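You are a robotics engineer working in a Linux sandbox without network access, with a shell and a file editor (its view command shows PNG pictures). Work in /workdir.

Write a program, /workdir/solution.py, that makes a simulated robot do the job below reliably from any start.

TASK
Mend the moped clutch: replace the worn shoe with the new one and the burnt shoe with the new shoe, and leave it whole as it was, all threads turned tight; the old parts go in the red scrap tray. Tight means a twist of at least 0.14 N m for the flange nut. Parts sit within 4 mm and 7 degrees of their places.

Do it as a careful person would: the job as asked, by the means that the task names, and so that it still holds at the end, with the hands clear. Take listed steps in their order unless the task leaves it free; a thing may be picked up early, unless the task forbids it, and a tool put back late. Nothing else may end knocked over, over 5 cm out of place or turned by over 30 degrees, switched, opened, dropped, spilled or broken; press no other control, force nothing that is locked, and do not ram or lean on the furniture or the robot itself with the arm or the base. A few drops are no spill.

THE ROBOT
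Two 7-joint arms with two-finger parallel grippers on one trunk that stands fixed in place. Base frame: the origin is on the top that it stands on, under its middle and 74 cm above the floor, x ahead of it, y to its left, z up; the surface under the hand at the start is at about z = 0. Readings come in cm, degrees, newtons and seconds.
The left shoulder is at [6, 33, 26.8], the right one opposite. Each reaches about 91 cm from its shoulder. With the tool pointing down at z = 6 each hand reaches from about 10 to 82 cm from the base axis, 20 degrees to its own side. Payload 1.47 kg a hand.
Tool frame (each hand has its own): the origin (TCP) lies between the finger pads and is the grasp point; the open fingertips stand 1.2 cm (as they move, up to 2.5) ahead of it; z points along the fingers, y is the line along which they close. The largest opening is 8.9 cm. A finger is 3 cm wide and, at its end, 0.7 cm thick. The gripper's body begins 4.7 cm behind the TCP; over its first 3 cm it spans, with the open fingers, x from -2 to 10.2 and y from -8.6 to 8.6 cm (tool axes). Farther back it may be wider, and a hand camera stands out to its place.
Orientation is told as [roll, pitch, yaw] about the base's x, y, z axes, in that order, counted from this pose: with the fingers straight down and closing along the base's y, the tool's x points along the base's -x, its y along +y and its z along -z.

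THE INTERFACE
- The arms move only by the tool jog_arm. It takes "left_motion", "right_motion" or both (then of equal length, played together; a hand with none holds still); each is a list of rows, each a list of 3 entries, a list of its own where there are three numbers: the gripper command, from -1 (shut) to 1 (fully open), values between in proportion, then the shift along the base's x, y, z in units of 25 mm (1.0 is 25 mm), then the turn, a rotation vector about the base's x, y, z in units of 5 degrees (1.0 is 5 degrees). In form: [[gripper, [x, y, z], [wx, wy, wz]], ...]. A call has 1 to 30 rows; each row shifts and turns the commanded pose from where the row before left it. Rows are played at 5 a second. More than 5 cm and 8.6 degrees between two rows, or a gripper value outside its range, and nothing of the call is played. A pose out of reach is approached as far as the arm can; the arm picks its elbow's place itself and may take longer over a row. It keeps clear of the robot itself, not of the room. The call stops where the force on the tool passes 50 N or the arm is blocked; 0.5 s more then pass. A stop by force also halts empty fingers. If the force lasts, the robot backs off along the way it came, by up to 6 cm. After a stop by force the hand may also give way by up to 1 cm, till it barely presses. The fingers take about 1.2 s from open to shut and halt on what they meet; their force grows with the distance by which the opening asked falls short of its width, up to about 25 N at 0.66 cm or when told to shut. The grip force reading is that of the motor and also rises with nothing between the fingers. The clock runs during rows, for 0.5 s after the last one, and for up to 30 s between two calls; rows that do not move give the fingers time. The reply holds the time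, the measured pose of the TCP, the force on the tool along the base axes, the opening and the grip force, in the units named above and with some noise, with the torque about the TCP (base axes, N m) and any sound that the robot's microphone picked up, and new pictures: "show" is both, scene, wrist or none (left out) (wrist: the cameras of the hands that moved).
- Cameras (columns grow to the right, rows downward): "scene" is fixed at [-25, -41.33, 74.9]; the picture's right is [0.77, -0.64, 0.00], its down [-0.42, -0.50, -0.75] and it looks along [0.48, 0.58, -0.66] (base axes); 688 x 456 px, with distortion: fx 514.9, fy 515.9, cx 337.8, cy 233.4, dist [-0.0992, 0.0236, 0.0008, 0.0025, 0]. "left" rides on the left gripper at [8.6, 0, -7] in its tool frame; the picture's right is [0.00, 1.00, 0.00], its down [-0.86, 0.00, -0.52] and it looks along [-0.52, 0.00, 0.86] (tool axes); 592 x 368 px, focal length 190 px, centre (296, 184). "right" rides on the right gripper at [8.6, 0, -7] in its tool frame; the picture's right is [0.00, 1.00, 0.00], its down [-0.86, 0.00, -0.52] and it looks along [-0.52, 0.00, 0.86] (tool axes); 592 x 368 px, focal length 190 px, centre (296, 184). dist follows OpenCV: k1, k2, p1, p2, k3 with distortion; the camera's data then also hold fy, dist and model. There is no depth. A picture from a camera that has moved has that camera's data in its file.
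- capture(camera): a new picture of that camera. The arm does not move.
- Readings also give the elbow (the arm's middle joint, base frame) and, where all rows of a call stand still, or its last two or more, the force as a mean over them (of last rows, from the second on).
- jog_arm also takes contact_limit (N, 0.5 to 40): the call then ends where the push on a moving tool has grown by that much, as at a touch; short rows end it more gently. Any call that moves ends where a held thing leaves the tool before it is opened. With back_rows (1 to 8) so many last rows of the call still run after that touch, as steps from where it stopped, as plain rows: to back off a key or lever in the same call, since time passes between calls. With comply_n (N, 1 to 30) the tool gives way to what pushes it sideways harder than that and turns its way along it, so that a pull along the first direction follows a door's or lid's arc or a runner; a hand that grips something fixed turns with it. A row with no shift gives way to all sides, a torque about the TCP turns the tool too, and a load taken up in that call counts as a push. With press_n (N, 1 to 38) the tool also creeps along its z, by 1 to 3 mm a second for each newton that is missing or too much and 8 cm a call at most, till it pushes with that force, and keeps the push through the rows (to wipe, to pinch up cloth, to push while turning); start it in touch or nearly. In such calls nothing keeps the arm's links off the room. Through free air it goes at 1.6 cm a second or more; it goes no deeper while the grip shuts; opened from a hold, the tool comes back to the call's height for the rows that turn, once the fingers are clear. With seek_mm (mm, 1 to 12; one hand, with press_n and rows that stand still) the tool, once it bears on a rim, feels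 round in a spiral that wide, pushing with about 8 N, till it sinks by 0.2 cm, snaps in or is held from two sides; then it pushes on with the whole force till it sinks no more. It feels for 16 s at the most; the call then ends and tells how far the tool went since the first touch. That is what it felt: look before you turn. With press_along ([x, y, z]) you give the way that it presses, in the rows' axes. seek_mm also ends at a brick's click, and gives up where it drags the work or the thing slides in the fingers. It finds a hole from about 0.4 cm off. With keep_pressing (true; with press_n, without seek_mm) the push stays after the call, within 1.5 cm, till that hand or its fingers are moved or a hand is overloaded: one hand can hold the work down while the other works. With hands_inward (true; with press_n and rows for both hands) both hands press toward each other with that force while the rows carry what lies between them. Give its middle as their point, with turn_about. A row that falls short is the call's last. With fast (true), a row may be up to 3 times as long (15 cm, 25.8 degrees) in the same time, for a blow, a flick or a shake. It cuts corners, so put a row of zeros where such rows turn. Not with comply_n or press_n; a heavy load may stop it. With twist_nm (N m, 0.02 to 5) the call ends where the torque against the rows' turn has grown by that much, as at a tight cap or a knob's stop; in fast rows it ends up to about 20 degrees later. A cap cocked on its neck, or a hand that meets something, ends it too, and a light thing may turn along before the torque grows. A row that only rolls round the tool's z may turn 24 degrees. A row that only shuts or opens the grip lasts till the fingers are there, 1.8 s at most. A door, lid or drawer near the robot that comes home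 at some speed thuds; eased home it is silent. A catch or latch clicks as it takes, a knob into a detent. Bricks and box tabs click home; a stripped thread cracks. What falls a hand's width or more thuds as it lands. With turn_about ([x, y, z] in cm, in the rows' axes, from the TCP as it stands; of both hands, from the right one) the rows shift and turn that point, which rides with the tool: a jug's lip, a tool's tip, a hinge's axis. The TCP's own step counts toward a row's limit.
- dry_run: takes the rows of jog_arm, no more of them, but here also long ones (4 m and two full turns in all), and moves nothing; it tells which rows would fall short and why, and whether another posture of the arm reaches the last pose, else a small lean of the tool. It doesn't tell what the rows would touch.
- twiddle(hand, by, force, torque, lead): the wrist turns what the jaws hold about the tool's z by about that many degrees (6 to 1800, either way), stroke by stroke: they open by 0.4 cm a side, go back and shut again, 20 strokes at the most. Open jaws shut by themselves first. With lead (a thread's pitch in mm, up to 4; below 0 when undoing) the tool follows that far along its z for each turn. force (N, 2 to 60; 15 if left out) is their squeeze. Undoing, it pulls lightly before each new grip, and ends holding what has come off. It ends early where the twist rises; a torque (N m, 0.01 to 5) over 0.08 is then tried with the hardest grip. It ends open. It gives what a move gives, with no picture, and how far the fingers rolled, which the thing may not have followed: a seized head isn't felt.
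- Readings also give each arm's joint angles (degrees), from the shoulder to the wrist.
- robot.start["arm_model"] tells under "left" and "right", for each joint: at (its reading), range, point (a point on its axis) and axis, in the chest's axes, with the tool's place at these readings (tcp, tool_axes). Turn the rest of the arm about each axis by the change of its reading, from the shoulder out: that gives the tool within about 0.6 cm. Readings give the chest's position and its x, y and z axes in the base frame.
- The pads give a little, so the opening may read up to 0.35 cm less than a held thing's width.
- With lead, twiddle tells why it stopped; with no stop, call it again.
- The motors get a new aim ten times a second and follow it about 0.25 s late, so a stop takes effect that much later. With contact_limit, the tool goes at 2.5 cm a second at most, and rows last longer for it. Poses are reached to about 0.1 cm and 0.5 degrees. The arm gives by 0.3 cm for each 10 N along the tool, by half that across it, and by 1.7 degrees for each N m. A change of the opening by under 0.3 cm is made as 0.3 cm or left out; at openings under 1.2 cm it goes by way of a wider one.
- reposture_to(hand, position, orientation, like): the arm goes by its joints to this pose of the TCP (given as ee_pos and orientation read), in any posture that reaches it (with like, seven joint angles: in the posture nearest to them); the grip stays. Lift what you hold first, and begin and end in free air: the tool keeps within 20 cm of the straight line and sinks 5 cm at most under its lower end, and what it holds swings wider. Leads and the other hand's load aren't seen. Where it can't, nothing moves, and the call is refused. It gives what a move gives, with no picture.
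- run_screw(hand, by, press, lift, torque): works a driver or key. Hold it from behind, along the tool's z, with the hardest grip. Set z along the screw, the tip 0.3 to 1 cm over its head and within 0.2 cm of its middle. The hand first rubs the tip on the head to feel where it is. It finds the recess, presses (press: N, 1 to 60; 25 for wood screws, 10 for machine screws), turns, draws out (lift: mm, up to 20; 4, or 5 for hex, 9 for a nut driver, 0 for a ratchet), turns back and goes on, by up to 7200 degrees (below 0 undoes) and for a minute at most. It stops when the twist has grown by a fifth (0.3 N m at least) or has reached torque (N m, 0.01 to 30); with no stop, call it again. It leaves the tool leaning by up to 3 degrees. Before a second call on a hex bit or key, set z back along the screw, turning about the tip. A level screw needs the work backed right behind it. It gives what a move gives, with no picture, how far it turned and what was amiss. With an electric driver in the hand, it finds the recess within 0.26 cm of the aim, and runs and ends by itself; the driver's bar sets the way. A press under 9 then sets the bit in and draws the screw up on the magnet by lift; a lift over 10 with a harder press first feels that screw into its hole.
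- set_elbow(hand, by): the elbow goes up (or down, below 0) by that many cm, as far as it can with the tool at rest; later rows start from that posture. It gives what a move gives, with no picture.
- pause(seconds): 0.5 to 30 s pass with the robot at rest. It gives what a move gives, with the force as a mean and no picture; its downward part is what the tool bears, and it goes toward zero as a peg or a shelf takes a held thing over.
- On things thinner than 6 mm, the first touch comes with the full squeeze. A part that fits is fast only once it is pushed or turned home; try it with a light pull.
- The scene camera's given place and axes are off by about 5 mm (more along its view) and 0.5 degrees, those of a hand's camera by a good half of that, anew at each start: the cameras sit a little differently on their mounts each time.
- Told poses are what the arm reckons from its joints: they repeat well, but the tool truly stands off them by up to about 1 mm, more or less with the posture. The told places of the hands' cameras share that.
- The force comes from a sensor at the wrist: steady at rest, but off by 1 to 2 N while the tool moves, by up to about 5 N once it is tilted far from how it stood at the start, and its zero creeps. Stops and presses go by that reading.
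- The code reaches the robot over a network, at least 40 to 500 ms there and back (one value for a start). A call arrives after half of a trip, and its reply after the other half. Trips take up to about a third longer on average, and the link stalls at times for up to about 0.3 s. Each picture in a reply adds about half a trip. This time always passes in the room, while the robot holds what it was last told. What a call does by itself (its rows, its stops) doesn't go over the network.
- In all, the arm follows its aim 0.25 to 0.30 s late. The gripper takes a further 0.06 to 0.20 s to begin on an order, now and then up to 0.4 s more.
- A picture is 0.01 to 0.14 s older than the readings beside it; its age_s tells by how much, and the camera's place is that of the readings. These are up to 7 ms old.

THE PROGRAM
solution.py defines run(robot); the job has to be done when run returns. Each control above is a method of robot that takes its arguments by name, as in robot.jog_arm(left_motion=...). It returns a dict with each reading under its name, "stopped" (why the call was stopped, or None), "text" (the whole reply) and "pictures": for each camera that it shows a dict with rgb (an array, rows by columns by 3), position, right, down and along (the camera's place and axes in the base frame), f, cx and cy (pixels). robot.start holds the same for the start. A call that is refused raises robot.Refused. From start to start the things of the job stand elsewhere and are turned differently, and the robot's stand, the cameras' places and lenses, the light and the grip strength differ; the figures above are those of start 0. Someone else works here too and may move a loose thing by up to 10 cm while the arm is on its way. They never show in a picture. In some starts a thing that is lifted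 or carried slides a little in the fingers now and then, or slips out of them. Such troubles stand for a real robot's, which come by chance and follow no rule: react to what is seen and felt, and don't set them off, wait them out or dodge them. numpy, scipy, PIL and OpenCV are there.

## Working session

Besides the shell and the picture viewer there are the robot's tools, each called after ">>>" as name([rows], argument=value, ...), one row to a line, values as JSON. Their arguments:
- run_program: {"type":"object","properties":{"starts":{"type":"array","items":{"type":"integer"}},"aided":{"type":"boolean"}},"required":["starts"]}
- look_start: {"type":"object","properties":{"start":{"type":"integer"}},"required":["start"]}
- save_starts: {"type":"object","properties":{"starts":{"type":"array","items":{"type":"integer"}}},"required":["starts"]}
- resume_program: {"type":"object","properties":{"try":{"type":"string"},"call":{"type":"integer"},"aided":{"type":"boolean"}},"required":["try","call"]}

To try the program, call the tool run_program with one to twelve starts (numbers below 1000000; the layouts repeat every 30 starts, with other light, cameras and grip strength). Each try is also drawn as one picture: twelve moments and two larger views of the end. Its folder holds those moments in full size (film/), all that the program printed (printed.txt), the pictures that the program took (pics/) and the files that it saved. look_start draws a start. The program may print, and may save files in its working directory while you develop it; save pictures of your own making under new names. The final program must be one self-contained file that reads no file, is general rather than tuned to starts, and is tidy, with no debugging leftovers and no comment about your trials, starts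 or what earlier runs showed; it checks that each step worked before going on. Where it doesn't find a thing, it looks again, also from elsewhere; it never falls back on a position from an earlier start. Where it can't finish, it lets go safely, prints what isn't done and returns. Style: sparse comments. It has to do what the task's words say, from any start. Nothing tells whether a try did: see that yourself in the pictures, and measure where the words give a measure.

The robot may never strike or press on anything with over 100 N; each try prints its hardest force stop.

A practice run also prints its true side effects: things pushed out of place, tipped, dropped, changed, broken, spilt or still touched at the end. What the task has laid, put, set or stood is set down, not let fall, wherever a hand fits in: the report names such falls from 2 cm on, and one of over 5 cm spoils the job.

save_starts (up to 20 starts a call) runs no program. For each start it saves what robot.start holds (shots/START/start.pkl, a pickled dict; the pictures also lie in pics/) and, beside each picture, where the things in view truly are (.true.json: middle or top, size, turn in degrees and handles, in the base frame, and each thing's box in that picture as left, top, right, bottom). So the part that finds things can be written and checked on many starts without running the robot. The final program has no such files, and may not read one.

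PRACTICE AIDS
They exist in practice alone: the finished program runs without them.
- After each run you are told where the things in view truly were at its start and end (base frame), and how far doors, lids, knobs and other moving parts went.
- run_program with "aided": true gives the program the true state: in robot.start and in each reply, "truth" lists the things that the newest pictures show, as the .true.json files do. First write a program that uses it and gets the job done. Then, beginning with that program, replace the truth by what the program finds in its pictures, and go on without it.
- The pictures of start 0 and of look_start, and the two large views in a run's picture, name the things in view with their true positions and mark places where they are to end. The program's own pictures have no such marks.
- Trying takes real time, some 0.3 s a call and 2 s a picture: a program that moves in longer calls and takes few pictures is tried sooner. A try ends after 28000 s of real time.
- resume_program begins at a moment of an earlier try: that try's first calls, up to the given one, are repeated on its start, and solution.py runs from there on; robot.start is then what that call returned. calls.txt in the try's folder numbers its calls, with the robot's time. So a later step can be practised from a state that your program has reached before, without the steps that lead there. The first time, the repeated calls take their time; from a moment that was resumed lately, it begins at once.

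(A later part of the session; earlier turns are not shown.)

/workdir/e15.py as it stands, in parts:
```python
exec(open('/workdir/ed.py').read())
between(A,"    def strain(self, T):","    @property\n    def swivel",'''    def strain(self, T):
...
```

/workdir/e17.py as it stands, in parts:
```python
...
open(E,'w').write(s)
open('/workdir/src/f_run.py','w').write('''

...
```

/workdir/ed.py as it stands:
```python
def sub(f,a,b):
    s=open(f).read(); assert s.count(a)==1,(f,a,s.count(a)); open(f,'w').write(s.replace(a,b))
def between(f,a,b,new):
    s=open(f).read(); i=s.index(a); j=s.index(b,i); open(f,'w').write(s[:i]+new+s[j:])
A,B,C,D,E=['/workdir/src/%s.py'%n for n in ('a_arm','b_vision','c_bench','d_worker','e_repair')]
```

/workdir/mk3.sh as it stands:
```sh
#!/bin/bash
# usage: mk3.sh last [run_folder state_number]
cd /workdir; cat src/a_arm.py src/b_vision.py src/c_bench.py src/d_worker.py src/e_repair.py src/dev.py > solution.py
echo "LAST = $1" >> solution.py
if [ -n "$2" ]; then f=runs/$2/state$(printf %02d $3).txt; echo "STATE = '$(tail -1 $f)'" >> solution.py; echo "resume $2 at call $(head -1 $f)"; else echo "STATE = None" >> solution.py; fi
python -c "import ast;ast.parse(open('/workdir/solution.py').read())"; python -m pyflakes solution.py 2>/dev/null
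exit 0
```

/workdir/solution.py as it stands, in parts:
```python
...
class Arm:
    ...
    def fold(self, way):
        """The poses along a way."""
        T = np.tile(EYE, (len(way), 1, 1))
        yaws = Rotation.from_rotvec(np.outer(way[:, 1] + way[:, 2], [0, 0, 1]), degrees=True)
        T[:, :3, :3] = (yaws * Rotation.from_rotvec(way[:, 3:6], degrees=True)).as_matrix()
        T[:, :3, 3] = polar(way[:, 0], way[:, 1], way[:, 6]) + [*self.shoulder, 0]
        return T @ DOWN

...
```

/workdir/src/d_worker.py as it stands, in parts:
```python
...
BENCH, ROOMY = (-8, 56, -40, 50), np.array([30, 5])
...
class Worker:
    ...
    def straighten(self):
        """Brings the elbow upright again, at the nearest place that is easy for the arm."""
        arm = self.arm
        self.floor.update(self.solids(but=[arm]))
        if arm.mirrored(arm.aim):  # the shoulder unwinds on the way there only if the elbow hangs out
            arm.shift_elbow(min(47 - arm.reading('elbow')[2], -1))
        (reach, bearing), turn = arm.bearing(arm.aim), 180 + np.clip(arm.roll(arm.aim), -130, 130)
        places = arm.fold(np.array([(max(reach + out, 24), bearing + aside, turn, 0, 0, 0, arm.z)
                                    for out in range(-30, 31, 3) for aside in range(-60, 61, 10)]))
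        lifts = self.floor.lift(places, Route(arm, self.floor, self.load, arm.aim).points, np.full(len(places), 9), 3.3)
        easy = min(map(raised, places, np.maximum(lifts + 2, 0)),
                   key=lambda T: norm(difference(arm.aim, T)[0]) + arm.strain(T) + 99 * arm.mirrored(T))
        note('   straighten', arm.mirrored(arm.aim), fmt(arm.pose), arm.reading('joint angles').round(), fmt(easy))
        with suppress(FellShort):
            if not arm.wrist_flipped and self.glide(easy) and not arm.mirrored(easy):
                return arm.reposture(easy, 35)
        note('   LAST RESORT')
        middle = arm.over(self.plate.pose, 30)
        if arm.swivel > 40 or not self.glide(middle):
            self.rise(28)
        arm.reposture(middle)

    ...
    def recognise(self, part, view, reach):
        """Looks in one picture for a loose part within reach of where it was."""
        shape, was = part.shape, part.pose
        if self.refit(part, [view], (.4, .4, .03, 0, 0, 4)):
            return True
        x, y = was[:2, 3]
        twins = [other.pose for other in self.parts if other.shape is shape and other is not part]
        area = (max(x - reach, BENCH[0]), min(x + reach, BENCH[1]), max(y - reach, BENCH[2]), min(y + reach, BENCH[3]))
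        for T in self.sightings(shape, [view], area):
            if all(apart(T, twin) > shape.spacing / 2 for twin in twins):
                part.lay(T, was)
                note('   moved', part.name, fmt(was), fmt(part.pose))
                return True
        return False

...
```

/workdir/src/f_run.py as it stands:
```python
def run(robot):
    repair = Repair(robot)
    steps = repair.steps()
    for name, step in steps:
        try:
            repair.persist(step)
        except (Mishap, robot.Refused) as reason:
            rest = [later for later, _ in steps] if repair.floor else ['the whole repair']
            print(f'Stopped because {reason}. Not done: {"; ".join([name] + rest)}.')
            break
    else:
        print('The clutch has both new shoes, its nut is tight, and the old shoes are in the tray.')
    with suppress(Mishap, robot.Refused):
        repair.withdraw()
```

>>> run_program(starts=[13,2,7,20], aided=true)

```text
start 13: the program ran to its end; ended at 1180 s after 559 calls; force stops 0; side effects: none; picture: runs/076_start13/film.png
truly, at the start (base frame, cm): new shoe middle [34.2, 25.7, 1.4], turned 74.0 degrees; blue shoe spring middle [24.7, 10.7, 5.9], turned 175.0 degrees; clutch bell middle [24.5, 8.0, 6.1], turned -90.0 degrees; flange nut middle [24.5, 8.0, 9.3], turned -90.0 degrees; worn shoe middle [26.4, 7.8, 4.9], turned -90.0 degrees; burnt shoe middle [22.6, 8.2, 4.9], turned 90.0 degrees; red scrap tray top [25.5, -11.5, 0.4], turned -90.0 degrees; clutch leaflet middle [51.1, 4.0, 13.3], turned -92.0 degrees; long head nut middle [31.0, 45.6, 2.1], turned -90.0 degrees; red plug cap middle [36.4, 48.8, 3.4], turned -90.0 degrees; thick washer middle [25.8, 45.6, 2.1], turned -90.0 degrees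; long head nut middle [31.0, 50.0, 2.1], turned -90.0 degrees; hollow dowel middle [20.6, 45.6, 1.6], turned -90.0 degrees; thick washer middle [25.8, 50.0, 2.1], turned -90.0 degrees; new spark plug middle [36.4, 56.6, 4.7], turned -90.0 degrees; long head nut middle [31.0, 54.4, 2.1], turned -90.0 degrees
truly, at the end (base frame, cm): new shoe middle [10.0, 20.9, 1.4], turned -73.0 degrees; new shoe middle [34.2, 25.7, 1.4], turned 74.0 degrees; blue shoe spring middle [24.7, 10.7, 5.9], turned 175.0 degrees; blue shoe spring middle [24.3, 5.3, 5.9], turned 175.0 degrees; clutch bell middle [28.0, -28.0, 2.5], turned 127.0 degrees; flange nut middle [13.6, 4.6, 0.7], turned 170.0 degrees; worn shoe middle [26.4, 7.8, 4.9], turned -90.0 degrees; burnt shoe middle [22.6, 8.2, 4.9], turned 90.0 degrees; red scrap tray top [25.5, -11.6, 0.4], turned -90.0 degrees; red scrap tray middle [25.5, -11.6, 1.3], turned -90.0 degrees; clutch leaflet middle [51.1, 4.0, 13.3], turned -92.0 degrees
loaded True last resorts 0
0 [130, 9, -141, 138, 7, 49, -72] m=1 -> [-50, 14, -1, 112, 1, 54, -67] z15 calls 7
dropped
2 [9, 31, 62, 102, -30, 66, -5] m=0 -> [59, 17, 2, 104, -1, 60, -24] z18 calls 5
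3 [174, 20, -106, 143, 27, 46, -45] m=1 -> [66, 13, 2, 118, -1, 49, -24] z13 calls 7
4 [175, 32, -102, 135, 37, 59, -8] m=1 -> [76, 10, 1, 117, 0, 53, 20] z15 calls 7
5 [91, 22, -30, 106, 13, 55, 65] m=0 -> [62, 20, 1, 106, 0, 54, 74] z14 calls 4
6 [-70, 9, 127, 135, -9, 50, -47] m=1 -> [55, 11, 2, 116, 0, 53, -53] z16 calls 7
dropped
8 [108, 8, -30, 118, 4, 55, 61] m=0 -> [81, 7, -2, 118, 0, 56, 64] z18 calls 4
9 [-116, 19, 148, 148, -13, 48, -23] m=1 -> [60, 12, 2, 117, 0, 51, -33] z14 calls 7
10 [20, -32, -11, 157, -7, 55, -80] m=0 -> [10, -31, -1, 157, 0, 54, -85] z16 calls 3
11 [-82, -16, 143, 119, 13, 49, -58] m=1 -> [60, -13, 2, 141, 1, 52, -49] z17 calls 6
12 [-19, -34, 20, 154, 13, 59, 65] m=0 -> [1, -32, 1, 154, 1, 58, 75] z18 calls 3
13 [-98, 35, 122, 154, -38, 53, 116] m=1 -> [63, 13, 2, 119, 0, 48, 87] z13 calls 7

start 2: the program crashed; ended at 436 s after 156 calls; force stops 0; side effects: none; picture: runs/076_start2/film.png
truly, at the start (base frame, cm): new shoe middle [30.5, 12.8, 1.4], turned -3.0 degrees; new shoe middle [32.7, -0.1, 1.4], turned 47.0 degrees; blue shoe spring middle [19.7, 5.7, 5.9], turned 175.0 degrees; clutch bell middle [19.5, 3.0, 6.1], turned -90.0 degrees; flange nut middle [19.5, 3.0, 9.3], turned -90.0 degrees; worn shoe middle [21.4, 2.8, 4.9], turned -90.0 degrees; burnt shoe middle [17.6, 3.2, 4.9], turned 90.0 degrees; red scrap tray top [20.5, -16.5, 0.4], turned -90.0 degrees; clutch leaflet middle [51.1, 3.1, 13.3], turned -93.0 degrees; red plug cap middle [31.4, 43.8, 3.4], turned -90.0 degrees; red scrap tray middle [20.5, -16.5, 1.3], turned -90.0 degrees; long head nut middle [26.0, 40.6, 2.1], turned -90.0 degrees; long head nut middle [26.0, 45.0, 2.1], turned -90.0 degrees; new spark plug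 middle [31.4, 51.6, 4.7], turned -90.0 degrees; long head nut middle [26.0, 49.4, 2.1], turned -90.0 degrees; wooden peg board middle [23.8, 47.2, 1.2], turned -90.0 degrees
truly, at the end (base frame, cm): new shoe middle [30.8, 11.9, 1.4], turned -13.0 degrees; new shoe middle [32.7, -0.1, 1.4], turned 47.0 degrees; blue shoe spring middle [19.7, 5.7, 5.9], turned 175.0 degrees; blue shoe spring middle [19.3, 0.3, 5.9], turned 175.0 degrees; clutch bell middle [31.2, 69.1, 2.5], turned -35.0 degrees; flange nut middle [27.3, 23.3, 0.7], turned -84.0 degrees; worn shoe middle [21.4, 2.8, 4.9], turned -90.0 degrees; burnt shoe middle [17.6, 3.2, 4.9], turned 90.0 degrees; red scrap tray top [20.5, -16.5, 0.4], turned -90.0 degrees; long head nut middle [26.0, 53.8, 2.1], turned -90.0 degrees; new spark plug middle [31.4, 51.6, 4.7], turned -90.0 degrees; engine leaflet middle [51.3, 69.0, 13.3], turned -90.0 degrees; long head nut middle [26.0, 49.4, 2.1], turned -90.0 degrees; thick washer middle [20.8, 49.4, 2.1], turned -90.0 degrees; wooden peg board middle [23.8, 47.2, 1.2], turned -90.0 degrees; long head nut middle [26.0, 45.0, 2.1], turned -90.0 degrees
Traceback (most recent call last):
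  File "solution.py", line 1967, in run
    job.straighten()
    ~~~~~~~~~~~~~~^^
  File "solution.py", line 1046, in straighten
    if not arm.wrist_flipped and self.glide(easy) and not arm.mirrored(easy):
                                 ~~~~~~~~~~^^^^^^
  File "solution.py", line 1020, in glide
    (arm.lean_along if leaning else arm.follow)(path)
    ~~~~~~~~~~~~~~~~~~~~~~~~~~~~~~~~~~~~~~~~~~~^^^^^^
  File "solution.py", line 235, in follow
    stopped = self.play(part, **options)
  File "solution.py", line 228, in play
    return self.call('jog_arm', **rows, **options)
           ~~~~~~~~~^^^^^^^^^^^^^^^^^^^^^^^^^^^^^^
  File "solution.py", line 218, in call
    raise Dropped('a part slipped out of the fingers')
<run_path>.Dropped: a part slipped out of the fingers

During handling of the above exception, another exception occurred:

Traceback (most recent call last):
  File "solution.py", line 1970, in run
    out.append('dropped'); job.let_go(); job.fetch(job.bell)
                                         ~~~~~~~~~^^^^^^^^^^
  File "solution.py", line 1416, in fetch
    self.pick(part)
    ~~~~~~~~~^^^^^^
  File "solution.py", line 1372, in pick
    if grip and self.recognise(part, self.look(), 13):
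                ~~~~~~~~~~~~~~^^^^^^^^^^^^^^^^^^^^^^^
  File "solution.py", line 1137, in recognise
    for T in self.sightings(shape, [view], area):
             ~~~~~~~~~~~~~~^^^^^^^^^^^^^^^^^^^^^
  File "solution.py", line 1088, in sightings
    for score, T in spot(shape, view, area, height, cell):
                    ~~~~^^^^^^^^^^^^^^^^^^^^^^^^^^^^^^^^^
  File "solution.py", line 509, in spot
    while len(found) < 4 and best.max() > shape.score:
                             ~~~~~~~~^^
ValueError: zero-size array to reduction operation maximum which has no identity

start 7: the program ran to its end; ended at 578 s after 252 calls; force stops 0; side effects: none; picture: runs/076_start7/film.png
truly, at the start (base frame, cm): new shoe middle [0.4, 20.4, 1.4], turned -164.0 degrees; new shoe middle [22.1, 28.4, 1.4], turned 166.0 degrees; clutch bell middle [14.5, 8.0, 6.1], turned -90.0 degrees; flange nut middle [14.5, 8.0, 9.3], turned -90.0 degrees; worn shoe middle [16.4, 7.8, 4.9], turned -90.0 degrees; burnt shoe middle [12.6, 8.2, 4.9], turned 90.0 degrees; red scrap tray top [15.5, -11.5, 0.4], turned -90.0 degrees; clutch leaflet middle [47.3, 1.8, 13.3], turned -91.0 degrees; red plug cap middle [26.4, 48.8, 3.4], turned -90.0 degrees; new spark plug middle [26.4, 56.6, 4.7], turned -90.0 degrees; engine leaflet middle [46.4, 74.0, 13.3], turned -90.0 degrees; long head nut middle [21.0, 50.0, 2.1], turned -90.0 degrees; long head nut middle [21.0, 54.4, 2.1], turned -90.0 degrees; long head nut middle [21.0, 45.6, 2.1], turned -90.0 degrees; long head nut middle [21.0, 58.8, 2.1], turned -90.0 degrees; wooden peg board middle [18.8, 52.2, 1.2], turned -90.0 degrees
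truly, at the end (base frame, cm): new shoe middle [0.4, 20.4, 1.4], turned -164.0 degrees; new shoe middle [22.1, 28.4, 1.4], turned 166.0 degrees; blue shoe spring middle [14.7, 10.7, 5.9], turned 175.0 degrees; blue shoe spring middle [14.3, 5.3, 5.9], turned 175.0 degrees; clutch bell middle [34.0, 34.1, 2.5], turned -87.0 degrees; flange nut middle [26.8, 8.7, 0.7], turned -77.0 degrees; worn shoe middle [16.4, 7.8, 4.9], turned -90.0 degrees; burnt shoe middle [12.6, 8.2, 4.9], turned 90.0 degrees; red scrap tray top [15.5, -11.5, 0.4], turned -90.0 degrees; red plug cap middle [26.4, 48.8, 3.4], turned -90.0 degrees; long head nut middle [21.0, 45.6, 2.1], turned -90.0 degrees; long head nut middle [21.0, 50.0, 2.1], turned -90.0 degrees; new spark plug middle [26.4, 56.6, 4.7], turned -90.0 degrees; long head nut middle [21.0, 54.4, 2.1], turned -90.0 degrees; wooden peg board middle [18.8, 52.2, 1.2], turned -90.0 degrees; hollow dowel middle [10.6, 45.6, 1.6], turned -90.0 degrees
loaded True last resorts 0
0 [-134, 31, 167, 161, -9, 49, 20] m=1 -> [60, 11, 5, 119, -1, 50, 14] z13 calls 7
1 [-83, 57, 120, 151, -49, 75, -2] m=1 -> [59, 13, 2, 112, -1, 55, -42] z16 calls 7
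2 [88, 20, -21, 113, 10, 49, -58] m=0 -> [66, 18, 2, 113, -1, 50, -51] z12 calls 3
3 [-142, 20, 146, 149, -14, 49, 12] m=1 -> [62, 11, 2, 118, 0, 51, 2] z14 calls 7
4 [-108, 34, 110, 148, -41, 53, 45] m=1 -> [60, 14, 2, 118, 0, 48, 14] z12 calls 6
5 [84, 14, -7, 122, 2, 44, 85] m=0 -> [80, 12, -2, 121, 1, 47, 86] z12 calls 3
6 [-84, 19, 134, 145, -18, 50, 53] m=1 -> [68, 14, 2, 113, 0, 53, 38] z15 calls 7
7 [-37, 11, 98, 142, -17, 41, 99] m=1 -> [60, 11, 1, 121, 0, 48, 87] z12 calls 7
8 [168, -31, -102, 123, -37, 56, 4] m=1 -> [58, -18, 2, 147, 0, 50, -23] z16 calls 6
9 [-106, 23, 160, 154, -10, 48, 10] m=1 -> [63, 12, 2, 118, 0, 50, 3] z14 calls 7
10 [173, 40, -122, 151, 39, 59, -120] m=1 -> [61, 12, 2, 117, -1, 51, -88] z14 calls 7
dropped
12 [-104, 17, 148, 151, -13, 45, -12] m=1 -> [60, 12, 5, 120, -2, 48, -21] z12 calls 7
13 [-92, 20, 155, 148, -11, 52, -77] m=1 -> [60, 15, 2, 110, -1, 55, -85] z16 calls 7

start 20: the program ran to its end; ended at 738 s after 267 calls; force stops 0; side effects: none; picture: runs/076_start20/film.png
truly, at the start (base frame, cm): new shoe middle [30.3, 5.7, 1.4], turned -39.0 degrees; new shoe middle [3.8, 21.6, 1.4], turned 169.0 degrees; blue shoe spring middle [19.7, 5.7, 5.9], turned 175.0 degrees; blue shoe spring middle [19.3, 0.3, 5.9], turned 175.0 degrees; clutch bell middle [19.5, 3.0, 6.1], turned -90.0 degrees; flange nut middle [19.5, 3.0, 9.3], turned -90.0 degrees; worn shoe middle [21.4, 2.8, 4.9], turned -90.0 degrees; burnt shoe middle [17.6, 3.2, 4.9], turned 90.0 degrees; red scrap tray top [20.5, -16.5, 0.4], turned -90.0 degrees; clutch leaflet middle [50.1, -6.6, 13.3], turned -93.0 degrees; red scrap tray middle [20.5, -16.5, 1.3], turned -90.0 degrees; red plug cap middle [31.4, 43.8, 3.4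], turned -90.0 degrees; long head nut middle [26.0, 40.6, 2.1], turned -90.0 degrees
truly, at the end (base frame, cm): new shoe middle [30.3, 5.7, 1.4], turned -39.0 degrees; new shoe middle [3.8, 21.6, 1.4], turned 169.0 degrees; blue shoe spring middle [19.7, 5.7, 5.9], turned 175.0 degrees; blue shoe spring middle [19.3, 0.3, 5.9], turned 175.0 degrees; clutch bell middle [34.1, 23.9, 2.5], turned -92.0 degrees; flange nut middle [24.0, 18.0, 0.7], turned -90.0 degrees; worn shoe middle [21.4, 2.8, 4.9], turned -90.0 degrees; burnt shoe middle [17.6, 3.2, 4.9], turned 90.0 degrees; red scrap tray top [20.5, -16.5, 0.4], turned -90.0 degrees; red plug cap middle [31.4, 43.8, 3.4], turned -90.0 degrees; long head nut middle [26.0, 40.6, 2.1], turned -90.0 degrees; thick washer middle [20.8, 40.6, 2.1], turned -90.0 degrees; long head nut middle [26.0, 45.0, 2.1], turned -90.0 degrees; thick washer middle [20.8, 45.0, 2.1], turned -90.0 degrees; hollow dowel middle [15.6, 40.6, 1.6], turned -90.0 degrees; new spark plug middle [31.4, 51.6, 4.7], turned -90.0 degrees
loaded True last resorts 0
0 [-158, 28, 163, 156, -10, 52, -27] m=1 -> [53, 11, 2, 112, 0, 57, -35] z18 calls 6
1 [-157, 16, 146, 146, -12, 49, -6] m=1 -> [-60, 12, -1, 112, 0, 57, -16] z17 calls 7
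2 [-96, -21, 157, 101, 9, 60, 1] m=1 -> [63, -15, 2, 138, 0, 57, 7] z20 calls 6
3 [-126, 29, 164, 163, -10, 46, 1] m=1 -> [58, 12, 2, 121, 0, 47, -6] z12 calls 7
4 [156, 47, -135, 155, 34, 66, -12] m=1 -> [64, 14, 1, 110, 0, 56, 18] z17 calls 7
dropped
7 [-123, 11, 124, 132, -11, 54, 89] m=1 -> [59, 10, 1, 113, 0, 57, 81] z18 calls 7
8 [175, -36, -105, 108, -38, 67, -51] m=1 -> [57, -17, 1, 140, 0, 57, -77] z20 calls 6
dropped
10 [-106, 61, 106, 139, -60, 78, 14] m=1 -> [-63, 14, 2, 111, 0, 55, -31] z16 calls 7
11 [-53, -39, 102, 119, 45, 61, 34] m=1 -> [65, -12, 3, 135, 1, 57, 65] z20 calls 6
13 [-85, 50, 115, 151, -50, 66, 35] m=1 -> [56, 12, 2, 118, 0, 49, -4] z13 calls 7
```

```bash
cd /workdir && sed -n '/^def spot/,/^def match_outline/p' src/b_vision.py; sed -n '/^def match_outline/,$p' src/b_vision.py; grep -n "recognise(" src/*.py
```

```text
def spot(shape, view, area, height=0., cell=.3):
    """Poses within area (x0, x1, y0, y1) at which the picture has a shape's colours, as (score, pose), best first."""
    half = int(max(abs(points[:, :2]).max() for points, _, _ in shape.colours) / cell * 1.42) + 1
    xs, ys = (np.arange(low - half * cell, high + (half + 1) * cell, cell) for low, high in (area[:2], area[2:]))
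    grid = np.stack(np.meshgrid(xs, ys, [height], indexing='ij'), -1)[:, :, 0]
    layers = [view.sample(view.colours[colour], grid + [0, 0, points[0, 2]]) for points, colour, _ in shape.colours]
    yaws = np.arange(0, shape.period, shape.yaw_step)
    scores = np.zeros((len(yaws), len(xs), len(ys)), np.float32)
    for score, yaw in zip(scores, yaws):
        for layer, (points, _, weight) in zip(layers, shape.colours):
            kernel = np.zeros((2 * half + 1,) * 2, np.float32)
            cells = np.round(apply(pose(yaw=yaw), points)[:, :2] / cell).astype(int) + half
            np.add.at(kernel, tuple(cells.T), weight / len(points))
            score += cv2.filter2D(layer, -1, kernel, borderType=cv2.BORDER_CONSTANT)
    scores, grid = scores[:, half:-half, half:-half], grid[half:-half, half:-half]
    best, found = scores.max(0), []
    while len(found) < 4 and best.max() > shape.score:
        i, j = np.unravel_index(best.argmax(), best.shape)
        found.append((float(best[i, j]), pose(*grid[i, j], yaws[scores[:, i, j].argmax()])))
        best[norm(grid - grid[i, j], axis=2) < shape.spacing] = 0
    return found


def match_outline(shape, views, evidence, near, reach, floor, tilt):
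def match_outline(shape, views, evidence, near, reach, floor, tilt):
    """The pose, within 45 degrees of a tilt, at which a shape covers most evidence, and how well (about 1 at best).

    evidence holds, for each view, an image for each of the shape's hues.
    """
    rng = np.random.default_rng(0)
    skin, normals = (shape.skin[0] - shape.middle).astype(np.float32), shape.skin[1].astype(np.float32)
    hue, size = shape.hue_at(shape.skin[0]), norm(skin, axis=1).mean()

    def scores(turns, places, blurred, n):
        R = turns.as_matrix().astype(np.float32).transpose(0, 2, 1)
        points, outward, total = skin[:n] @ R + places[:, None].astype(np.float32), normals[:n] @ R, 0
        for view, images in zip(views, blurred):
            sight = view.camera[:3, 3] - places
            facing = (outward @ (sight / norm(sight, axis=1)[:, None])[..., None].astype(np.float32))[..., 0]
            for k, image in enumerate(images):
                mine = hue[:n] == k
                total += 4 * (np.maximum(facing[:, mine], 0) * view.sample(image, points[:, mine])).sum(1) / n / len(views)
        ground, z = floor.under(points, 0), points[..., 2]
        sunk = np.clip(ground - z - .2 * (ground > 0), 0, .5).mean(1) + np.maximum(-z.min(1), 0)
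        support = np.where(floor.hill(points) > 0, 1, floor.under(points, 1))
        afloat = np.maximum((z - support).min(1) - .2, 0)
        steady = np.exp(60 * ((R[:, :, 2] @ shape.rests.T).max(1) - 1))
        ruled_out = (abs(np.degrees(np.arccos(np.clip(R[:, 2, 2], -1, 1))) - tilt) > 45) | (floor.hill(places) > 2)
        return total - .5 * sunk - .1 * afloat + .06 * steady * (ground.max(1) < 1) - ruled_out

    step = max(.4, reach / 70)
    xs, ys = (np.arange(-reach, reach + step, step) + centre for centre in apply(near, shape.middle)[:2])
    grid = np.stack(np.meshgrid(xs, ys, np.arange(.5, 11, .5), indexing='ij'), -1).reshape(len(xs), -1, 3)
    hull = np.mean([view.sample(cv2.GaussianBlur(np.max(images, 0), (0, 0), 2 * size), grid)
                    for view, images in zip(views, evidence)], 0)
    above = grid[..., 2] - floor.under(grid, 4)
    weight = np.exp(12 * (hull - (floor.hill(grid) > 2.)) - .5 * np.maximum(above - size, 0), dtype=float).ravel()
    places = grid.reshape(-1, 3)[rng.choice(weight.size, 4000 if tilt == 90 else 2500, p=weight / weight.sum())]
    places += rng.normal(0, .25 * size, places.shape)
    turns = Rotation.from_euler('zxz', rng.uniform([0, tilt - 35, 0], [360, tilt + 35, 360], places.shape), degrees=True)
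    for stage in range(8):
        scale, n = .75 ** stage, int(80 * 1.42 ** stage)
        blurred = [[cv2.GaussianBlur(image, (0, 0), .6 + size * scale) for image in images] for images in evidence]
        best = scores(turns, places, blurred, n)
        keep = np.argsort(-best)[:len(best) // 2]
        turns, places, best = turns[keep], places[keep], best[keep]
        for _ in range(6 + 7 * stage):
            stride = scale * rng.random((len(best), 1))
            new_turns = Rotation.from_rotvec(rng.normal(0, .35, places.shape) * stride) * turns
            new_places = places + rng.normal(0, .2 * size, places.shape) * stride
            score = scores(new_turns, new_places, blurred, n)
            better = score > best
            turns = Rotation.from_quat(np.where(better[:, None], new_turns.as_quat(), turns.as_quat()))
            places, best = np.where(better[:, None], new_places, places), np.maximum(score, best)
    k = best.argmax()
    return pose(*places[k]) @ spin(turns[k].as_rotvec(degrees=True)) @ pose(*-shape.middle), float(best[k])


# ---------------------------------------------------------------- shapes

def edge(points, tangent, outward, tint, facing=0):
    """Edge points; the tint falls in the outward direction. facing 1 or -1: only seen from outside or inside."""
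    n = len(points)
    return np.c_[points, np.broadcast_to(tangent, (n, 3)), np.broadcast_to(outward, (n, 3)),
                 np.tile([*TINTS[tint], facing], (n, 1))]


def arc(radius, first, last, z, n, tint, sign=1, facing=0, centre=(0, 0, 0)):
    angles = first + (last - first) * (np.arange(n) + .5) / n
    return edge(polar(radius, angles, z) + centre, polar(1, angles + 90), polar(sign, angles), tint, facing * sign)


def outline(corners, z, n, tint, sign=1, facing=0, closed=True):
    corners = np.c_[np.array(corners)[:, :2], np.full(len(corners), z)]
    sides = list(zip(corners, np.roll(corners, -1, 0)))[:None if closed else -1]
    return np.vstack([edge(a + np.outer((np.arange(n) + 1) / (n + 1), b - a), (b - a) / norm(b - a),
                           sign * np.cross(b - a, [0, 0, 1]) / norm(b - a), tint, facing * sign) for a, b in sides])


def oblong(x, y, z=0.):
    return np.array([(x, -y, z), (x, y, z), (-x, y, z), (-x, -y, z)], float)


def ring(radius, z=0., n=24, centre=(0, 0, 0)):
    return polar(radius, np.arange(n) * 360 / n, z) + centre


def border(corners, n=8):
    return np.vstack([np.linspace(a, b, n, endpoint=False) for a, b in zip(corners, np.roll(corners, -1, 0))])


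def prism(corners, bottom, top):
    return np.vstack([corners * [1, 1, 0] + [0, 0, z] for z in (bottom, top)])


def sector(inner, outer, first, last):
    return polar(np.array([[inner], [outer]]), np.linspace(first, last, 4)).reshape(-1, 3)


class Grip:
    """A pose of the tool in a part's frame, the width that it meets, and how far the fingers open for it."""

    def __init__(self, T, width, opening, cost=0.):
        self.pose, self.width, self.opening, self.cost = T, width, opening, cost

    @cached_property
    def hand(self):
        """The hand's points in the tool frame, with the fingers open and shut."""
        return np.vstack([hand_points(self.opening), hand_points(self.width)])


class Shape:
    """A kind of thing: its edges, its colours as (points, colour, weight), and the convex solids that it is made of.

    A loose one has grips for when it lies upright, and pinches (point, closing axis, width) for when it does not.
    It comes clear of its seat at rise, goes in with a force of push, and is home within that distance of the seat.
    If it misses, it feels for the seat in a spiral, whose width in mm is given for the first try and for later ones.
    When it is being turned upright, it may be let go as high as falls (nearly upright, and on its side); slope limits
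    how far its own x axis and the fingers' closing line may then be off level. One that rolls is turned face by face.
    """
    period, yaw_step, spacing, score = 360, 6, 5., .6
    share, count, falls, slope, rolls, spirals = .5, 30, (1.2, 1.2), 1., False, (0, 0)
    lines, underside, covers, hues, lookalikes = None, None, [], ['plain'], [EYE]
    grips, seated_grips, turns = [], None, [EYE]

    @property
    def top(self):
        """Solids that rise above this height can hide the edges."""
        return max(self.lines[:, 2].max() + .6, 1.3)

    @cached_property
    def skin(self):
        """Points spread over the surface, in random order, and their outward normals."""
        rng, hulls = np.random.default_rng(0), [ConvexHull(solid) for solid in self.solids]
        faces = np.vstack([hull.points[hull.simplices] for hull in hulls])
        areas = norm(np.cross(faces[:, 1] - faces[:, 0], faces[:, 2] - faces[:, 0]), axis=1).cumsum()
        chosen = rng.permutation(np.searchsorted(areas, np.linspace(0, areas[-1], 1500, endpoint=False)))
        points = (faces[chosen] * rng.dirichlet((1, 1, 1), len(chosen))[..., None]).sum(1)
        normals = np.vstack([hull.equations[:, :3] for hull in hulls])[chosen]
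        beyond = np.c_[points + .03 * normals, np.ones(len(points))]
        outside = np.all([(beyond @ hull.equations.T).max(1) > 0 for hull in hulls], 0)
        return points[outside], normals[outside]

    @cached_property
    def points(self):
        return np.vstack(self.solids + [self.skin[0][:60]])

    @cached_property
    def middle(self):
        return self.skin[0].mean(0)

    @cached_property
    def rests(self):
        """The directions that can point up while it lies on a level top."""
        planes = ConvexHull(self.points).equations
        feet = self.middle - planes[:, :3] * (planes @ [*self.middle, 1])[:, None]
        return -planes[(feet @ planes[:, :3].T + planes[:, 3]).max(1) < 1e-3, :3]

    def hue_at(self, points):
        return np.zeros(len(points), int)

    def edges(self, eye):
        return self.lines if eye[2] > 0 or self.underside is None else self.underside


class Plate(Shape):
    period, hues = 180, ['brass']
    bolts = oblong(4.1, 5.9)
    lines = np.vstack([outline(oblong(5.18, 7.), .77, 30, 'yellow', facing=-1),
                       outline(oblong(5.18, 7.), 0, 30, 'yellow', facing=1)]
                      + [outline(ring(.56, n=6, centre=bolt), z, 3, 'yellow', -1, facing)
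                         for bolt in bolts for z, facing in ((1.22, -1), (.77, 1))])
    colours = [(border(oblong(4.7, 6.6, .8))[abs(border(oblong(4.7, 6.6))[:, 1]) > 4], 'yellow', .7),
               (border(oblong(6.6, 8.2)), 'mat', .5), (ring(3., .8), 'mat', -.5)]
    solids = [prism(oblong(5.2, 7), 0, .8)]
    covers = [prism(ring(5.7), 2.8, 7), prism(ring(1.6), 7, 9.9)]
    score, share = .55, .65


class Carrier(Shape):
    solids = ([prism(ring(4.75), 2.8, 3.5), prism(ring(.85), 3.5, 6.6), prism(ring(.6), 6.6, 9.9)]
              + [prism(ring(1.1, n=8, centre=(0, pin, 0)), 3.5, 5.5) for pin in (3.7, -3.7)]
              + [prism(ring(.56, n=6, centre=bolt), 0, 1.25) for bolt in Plate.bolts])


class Tray(Shape):
    period, spacing, hues = 180, 10., ['red']
    lines = outline(oblong(9.4, 7.4), 2.5, 26, 'red', facing=-1)
    colours = [(np.vstack([border(oblong(9.2, 7.2, 2.)), border(oblong(8.4, 6.4, 2.))]), 'red', .6),
               (border(oblong(11., 9., 2.)), 'mat', .4), (border(oblong(10.3, 8.3, 2.)), 'red', -.4)]
    solids = [prism(oblong(9.6, 7.6), 0, .4)] + [prism(oblong(*half) + side * np.array(middle), 0, 2.5)
                                                 for half, middle in (((.3, 7.6), (9.3, 0, 0)), ((9.6, .3), (0, 7.3, 0)))
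                                                 for side in (1, -1)]
    ends = [oblong(2.6, 5.9, .4) + [x, 0, 0] for x in (6.3, -6.3)]  # one of them bears a printed label
    share = .7


PIVOT = np.array([3.7, 0, 0])
POSTS = polar(3.7, np.array([37.5, 132.5]))


def shoe_edges(tint):
    return np.vstack([arc(2.51, 3, 150, 1.83, 40, tint, -1), arc(4.89, 2, 21, 1.83, 6, tint),
                      arc(1.18, 180, 360, 1.83, 20, tint, centre=PIVOT),
                      arc(.39, 0, 360, 1.83, 14, tint, -1, centre=PIVOT),
                      outline(polar(np.array([4.5, 2.5]), 152.6), 1.83, 10, tint, closed=False)])


def shoe_solids(radius):
    corners = [sector(2.5, radius, a, a + 32) for a in (24, 56, 88, 120)]
    corners += [sector(2.5, 4.88, 0, 24), ring(1.18, n=10, centre=PIVOT)]
    return [prism(c, 0, 1.85) for c in corners] + [prism(ring(.25, n=6, centre=post), 1.8, 2.8) for post in POSTS]


class Shoe(Shape):
    lines = np.vstack([shoe_edges('light'), arc(4.46, 27, 146, 1.81, 40, 'light'), arc(5.17, 27, 146, 1.8, 40, 'orange'),
                       outline(polar(np.array([4.5, 5.2]), 23.6), 1.8, 3, 'orange', closed=False),
                       outline(polar(np.array([5.2, 4.5]), 148.7), 1.8, 3, 'orange', closed=False)])
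    underside = lines * (np.arange(13) != 2)
    face = polar(np.array([[3.], [3.9]]), np.arange(-10, 150, 8), 1.8).reshape(-1, 3)
    around = np.vstack([polar(6., np.arange(0, 160, 12), 1.8), polar(1.6, np.arange(30, 150, 20), 1.8),
                        polar(3.7, np.array([-32, 166]), 1.8)])
    colours = [(polar(4.83, np.arange(28, 146, 5), 1.8), 'orange', .4), (face, 'light', .35),
               (around, 'light', -.25), (around, 'mat', .25)]
    solids = shoe_solids(5.18)
    share, play, hues = .7, (.3, .15, .3, 1, 3, 3), ['plain', 'orange']
    rise, push, home, spirals, seated_grips = 2.2, 4.5, .35, (0, 2), 3
    grips = [Grip(tool(*polar(3.7, angle, .75 + .024 * abs(lean)), angle + side) @ spin([0, lean, 0]) @ pose(z=-2),
                  3., 4.1, .8 * abs(lean) + .06 * abs(angle - 85))
             for lean in (0, 10, -10, 18, -18, 26, -26) for side in (90, -90)
             for angle in (85, 73, 97, 61, 109, 49, 121, 37, 133)]
    turns = [pose(yaw=yaw) for yaw in (0, 9, -9)]  # it slides through the fingers along its arc
    pinches = ([(polar(3.7, angle, .9), polar(1, angle), 2.75) for angle in range(20, 150, 15)]
               + [(PIVOT + [0, 0, .9], polar(1, angle), 2.4) for angle in (-20, 0, 20)]
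               + [(polar(3.7, angle, .9), (0, 0, 1), 1.8) for angle in (0, 70, 85, 100)])

    def hue_at(self, points):
        return (norm(points[:, :2], axis=1) > 4.5) & (points[:, 1] > .44 * points[:, 0]) & (len(self.hues) > 1)


class OldShoe(Shoe):
    lines = np.vstack([shoe_edges('any'), arc(4.92, 27, 146, 1.8, 40, 'any')])
    underside = lines * (np.arange(13) != 2)
    colours = [(Shoe.face, 'grey', .65), (Shoe.around, 'grey', -.35), (Shoe.around, 'mat', .35)]
    solids = shoe_solids(4.95)
    share, hues = .6, ['plain']


class Spring(Shape):
    period, spacing, count, hues = 180, 2.5, 20, ['bluish']
    eyes = np.array([(2.5, 0, 0), (-2.5, 0, 0)])
    lines = np.vstack([np.vstack([arc(.54, first, first + 280, .16, 14, 'blue', centre=eye),
                                  arc(.31, 0, 360, .16, 12, 'blue', -1, centre=eye)])
                       for eye, first in zip(eyes, (-140, 40))])
    colours = [(np.array([(x, y, .55) for x in np.linspace(-1.2, 1.2, 9) for y in (-.25, 0, .25)]), 'blue', .6),
               (np.vstack([ring(.42, .15, 8, eye) for eye in eyes]), 'blue', .4),
               (border(oblong(3.6, 1.1, .5)), 'blue', -.8)]
    lookalikes = [pose(z=.54) @ spin([roll, 0, 0]) @ pose(z=-.54) for roll in range(0, 360, 45)]
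    solids = ([prism(polar(.56, np.arange(22.5, 360, 45)), -1.45, 1.45)[:, ::-1] + [0, 0, .52]]
              + [prism(ring(.54, n=10, centre=eye), 0, .18) for eye in eyes])
    play = (.2, .1, .1, 1, 2, 1.5)
    rise, push, home, falls, slope, rolls = 1.4, 2.5, .45, (.1, .1), .3, True
    grips = [Grip(pose(yaw=yaw) @ tool(1.9, 0, 2.72, 0), 1.04, 1.9) for yaw in (0, 180)]
    pinches = ([((x, 0, .54), polar(1, angle)[::-1], 1.04) for x in (0, 1.5, -1.5) for angle in range(0, 180, 15)]
               + [((0, 0, .1), (1, 0, 0), 6.05)])

    def edges(self, eye):
        side = np.cross([1, 0, 0], eye - [0, 0, .56])
        side /= norm(side)
        axis = np.linspace([-1.1, 0, .56], [1.1, 0, .56], 10)
        return np.vstack([self.lines] + [edge(axis + .48 * s, [1, 0, 0], s, 'blue') for s in (side, -side)])


class Nut(Shape):
    period, yaw_step, spacing, count, score, hues = 60, 15, 2.5, 14, .5, ['brass']
    lines = np.vstack([outline(ring(.99, n=6), 1.28, 4, 'yellow', facing=-1),
                       arc(.53, 0, 360, 1.28, 16, 'yellow', -1), arc(1.08, 0, 360, .1, 30, 'yellow', facing=1)])
    underside = np.vstack([arc(1.08, 0, 360, 0, 30, 'yellow'), arc(.53, 0, 360, 0, 16, 'yellow', -1)])
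    lookalikes = [pose(yaw=yaw) for yaw in (0, 20, 40)]
    colours = [(ring(.72, 1.28, 12), 'brass', .65), (ring(2.1, .6), 'mat', .35), (ring(2.1, .6), 'brass', -.6)]
    solids = [prism(ring(1.08, n=12), 0, .25), prism(ring(.99, n=6), .25, 1.3)]
    play = (.15, .05, .03, .3, .3, .3)
    rise, push, home, falls, spirals = 1.05, 3., .18, (1.2, .1), (3, 3)
    grips = [Grip(tool(0, 0, 2.8, yaw), 1.68, 3.2) for yaw in range(0, 360, 60)]
    pinches = [((0, 0, .65), polar(1, angle), 1.8) for angle in range(0, 180, 15)] + [((0, 0, .65), (0, 0, 1), 1.5)]


class Bell(Shape):
    period, spacing, count = 60, 8., 50
    holes = polar(3.6, np.arange(30, 360, 60))
    lines = np.vstack([arc(5.57, 0, 360, 3.36, 120, 'any', facing=-1), arc(5.65, 0, 360, 0, 80, 'any', facing=1)]
                      + [arc(.81, 0, 360, 3.38, 16, 'light', -1, centre=hole) for hole in holes])
    underside = np.vstack([arc(5.65, 0, 360, 0, 80, 'any'), arc(5.33, 0, 360, 0, 80, 'light', -1)])
    lookalikes = [pose(yaw=yaw) for yaw in (0, 20, 40)]
    colours = [(np.vstack([ring(5., 3.4), polar(3.6, np.arange(0, 360, 60), 3.4)]), 'light', .7),
               (holes + [0, 0, 3.4], 'light', -.3), (ring(6.8, 3.4), 'mat', .3), (ring(6.4, 3.4), 'light', -.4)]
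    solids = [prism(ring(5.65), 0, 3.4), prism(ring(1.56, n=12), 3.4, 5.)]
    play = (.2, .15, .3, 1, 2, 3)
    rise, push, home, spirals = 6.8, 7., .3, (0, 3)
    grips = [Grip(tool(0, 0, 6.05, yaw), 3.1, 4.6) for yaw in range(0, 360, 30)]
    pinches = ([((0, 0, 4.7), polar(1, angle), 3.1) for angle in range(0, 180, 15)]
               + [(polar(4.8, angle, 1.7), (0, 0, 1), 3.4) for angle in range(0, 360, 30)]
               + [(polar(5.45, angle, 1.1), polar(1, angle), .5) for angle in range(0, 360, 30)])


PLATE, CARRIER, TRAY = Plate(), Carrier(), Tray()
SHOE, OLD_SHOE, SPRING, NUT, BELL = Shoe(), OldShoe(), Spring(), Nut(), Bell()
src/d_worker.py:153:    def recognise(self, part, view, reach):
src/d_worker.py:169:        if not any(self.recognise(part, view, 99) for view in self.overviews()):
src/d_worker.py:240:                any(self.recognise(other, view, 10) for view in views)
src/d_worker.py:396:            if grip and self.recognise(part, self.look(), 13):
```

```bash
cd /workdir && python - <<'E'
exec(open('/workdir/ed.py').read())
sub(D,"        area = (max(x - reach, BENCH[0]), min(x + reach, BENCH[1]), max(y - reach, BENCH[2]), min(y + reach, BENCH[3]))\n",
"        area = np.r_[np.clip([x - reach, x + reach], *BENCH[:2]), np.clip([y - reach, y + reach], *BENCH[2:])]\n")
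sub(D,'''        places = arm.fold(np.array([(max(reach + out, 24), bearing + aside, turn, 0, 0, 0, arm.z)
                                    for out in range(-30, 31, 3) for aside in range(-60, 61, 10)]))
''','''        stations = itertools.product([max(reach, 24), *range(24, 60, 2)], [bearing, *range(-85, 1, 5)])
        places = arm.fold(np.array([(*station, turn, 0, 0, 0, arm.z) for station in stations]))
''')
sub('/workdir/src/f_run.py',"except (Mishap, robot.Refused) as reason:","except Exception as reason:")
E
sed -n '/def straighten/,/def must_travel/p' src/d_worker.py; cat src/f_run.py; ./mk3.sh 99; cat probe7.py >> solution.py
```

```text
    def straighten(self):
        """Brings the elbow upright again, at the nearest place that is easy for the arm."""
        arm = self.arm
        self.floor.update(self.solids(but=[arm]))
        if arm.mirrored(arm.aim):  # the shoulder unwinds on the way there only if the elbow hangs out
            arm.shift_elbow(min(47 - arm.reading('elbow')[2], -1))
        (reach, bearing), turn = arm.bearing(arm.aim), 180 + np.clip(arm.roll(arm.aim), -130, 130)
        stations = itertools.product([max(reach, 24), *range(24, 60, 2)], [bearing, *range(-85, 1, 5)])
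        places = arm.fold(np.array([(*station, turn, 0, 0, 0, arm.z) for station in stations]))
        lifts = self.floor.lift(places, Route(arm, self.floor, self.load, arm.aim).points, np.full(len(places), 9), 3.3)
        easy = min(map(raised, places, np.maximum(lifts + 2, 0)),
                   key=lambda T: norm(difference(arm.aim, T)[0]) + arm.strain(T) + 99 * arm.mirrored(T))
        note('   straighten', arm.mirrored(arm.aim), fmt(arm.pose), arm.reading('joint angles').round(), fmt(easy))
        with suppress(FellShort):
            if not arm.wrist_flipped and self.glide(easy) and not arm.mirrored(easy):
                return arm.reposture(easy, 35)
        note('   LAST RESORT')
        middle = arm.over(self.plate.pose, 30)
        if arm.swivel > 40 or not self.glide(middle):
            self.rise(28)
        arm.reposture(middle)

    def travel(self, goal, end=None):
        """Goes to goal over everything in the way; False if goal, or end after it, is out of reach."""
        if self.arm.swivel < (65 if self.load else 40) and self.glide(goal, end):
            return True
        if self.arm.swivel < 15:
            return False
        self.straighten()
        return self.glide(goal, end)

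    def must_travel(self, goal):


def run(robot):
    repair = Repair(robot)
    steps = repair.steps()
    for name, step in steps:
        try:
            repair.persist(step)
        except Exception as reason:
            rest = [later for later, _ in steps] if repair.floor else ['the whole repair']
            print(f'Stopped because {reason}. Not done: {"; ".join([name] + rest)}.')
            break
    else:
        print('The clutch has both new shoes, its nut is tight, and the old shoes are in the tray.')
    with suppress(Mishap, robot.Refused):
        repair.withdraw()
```

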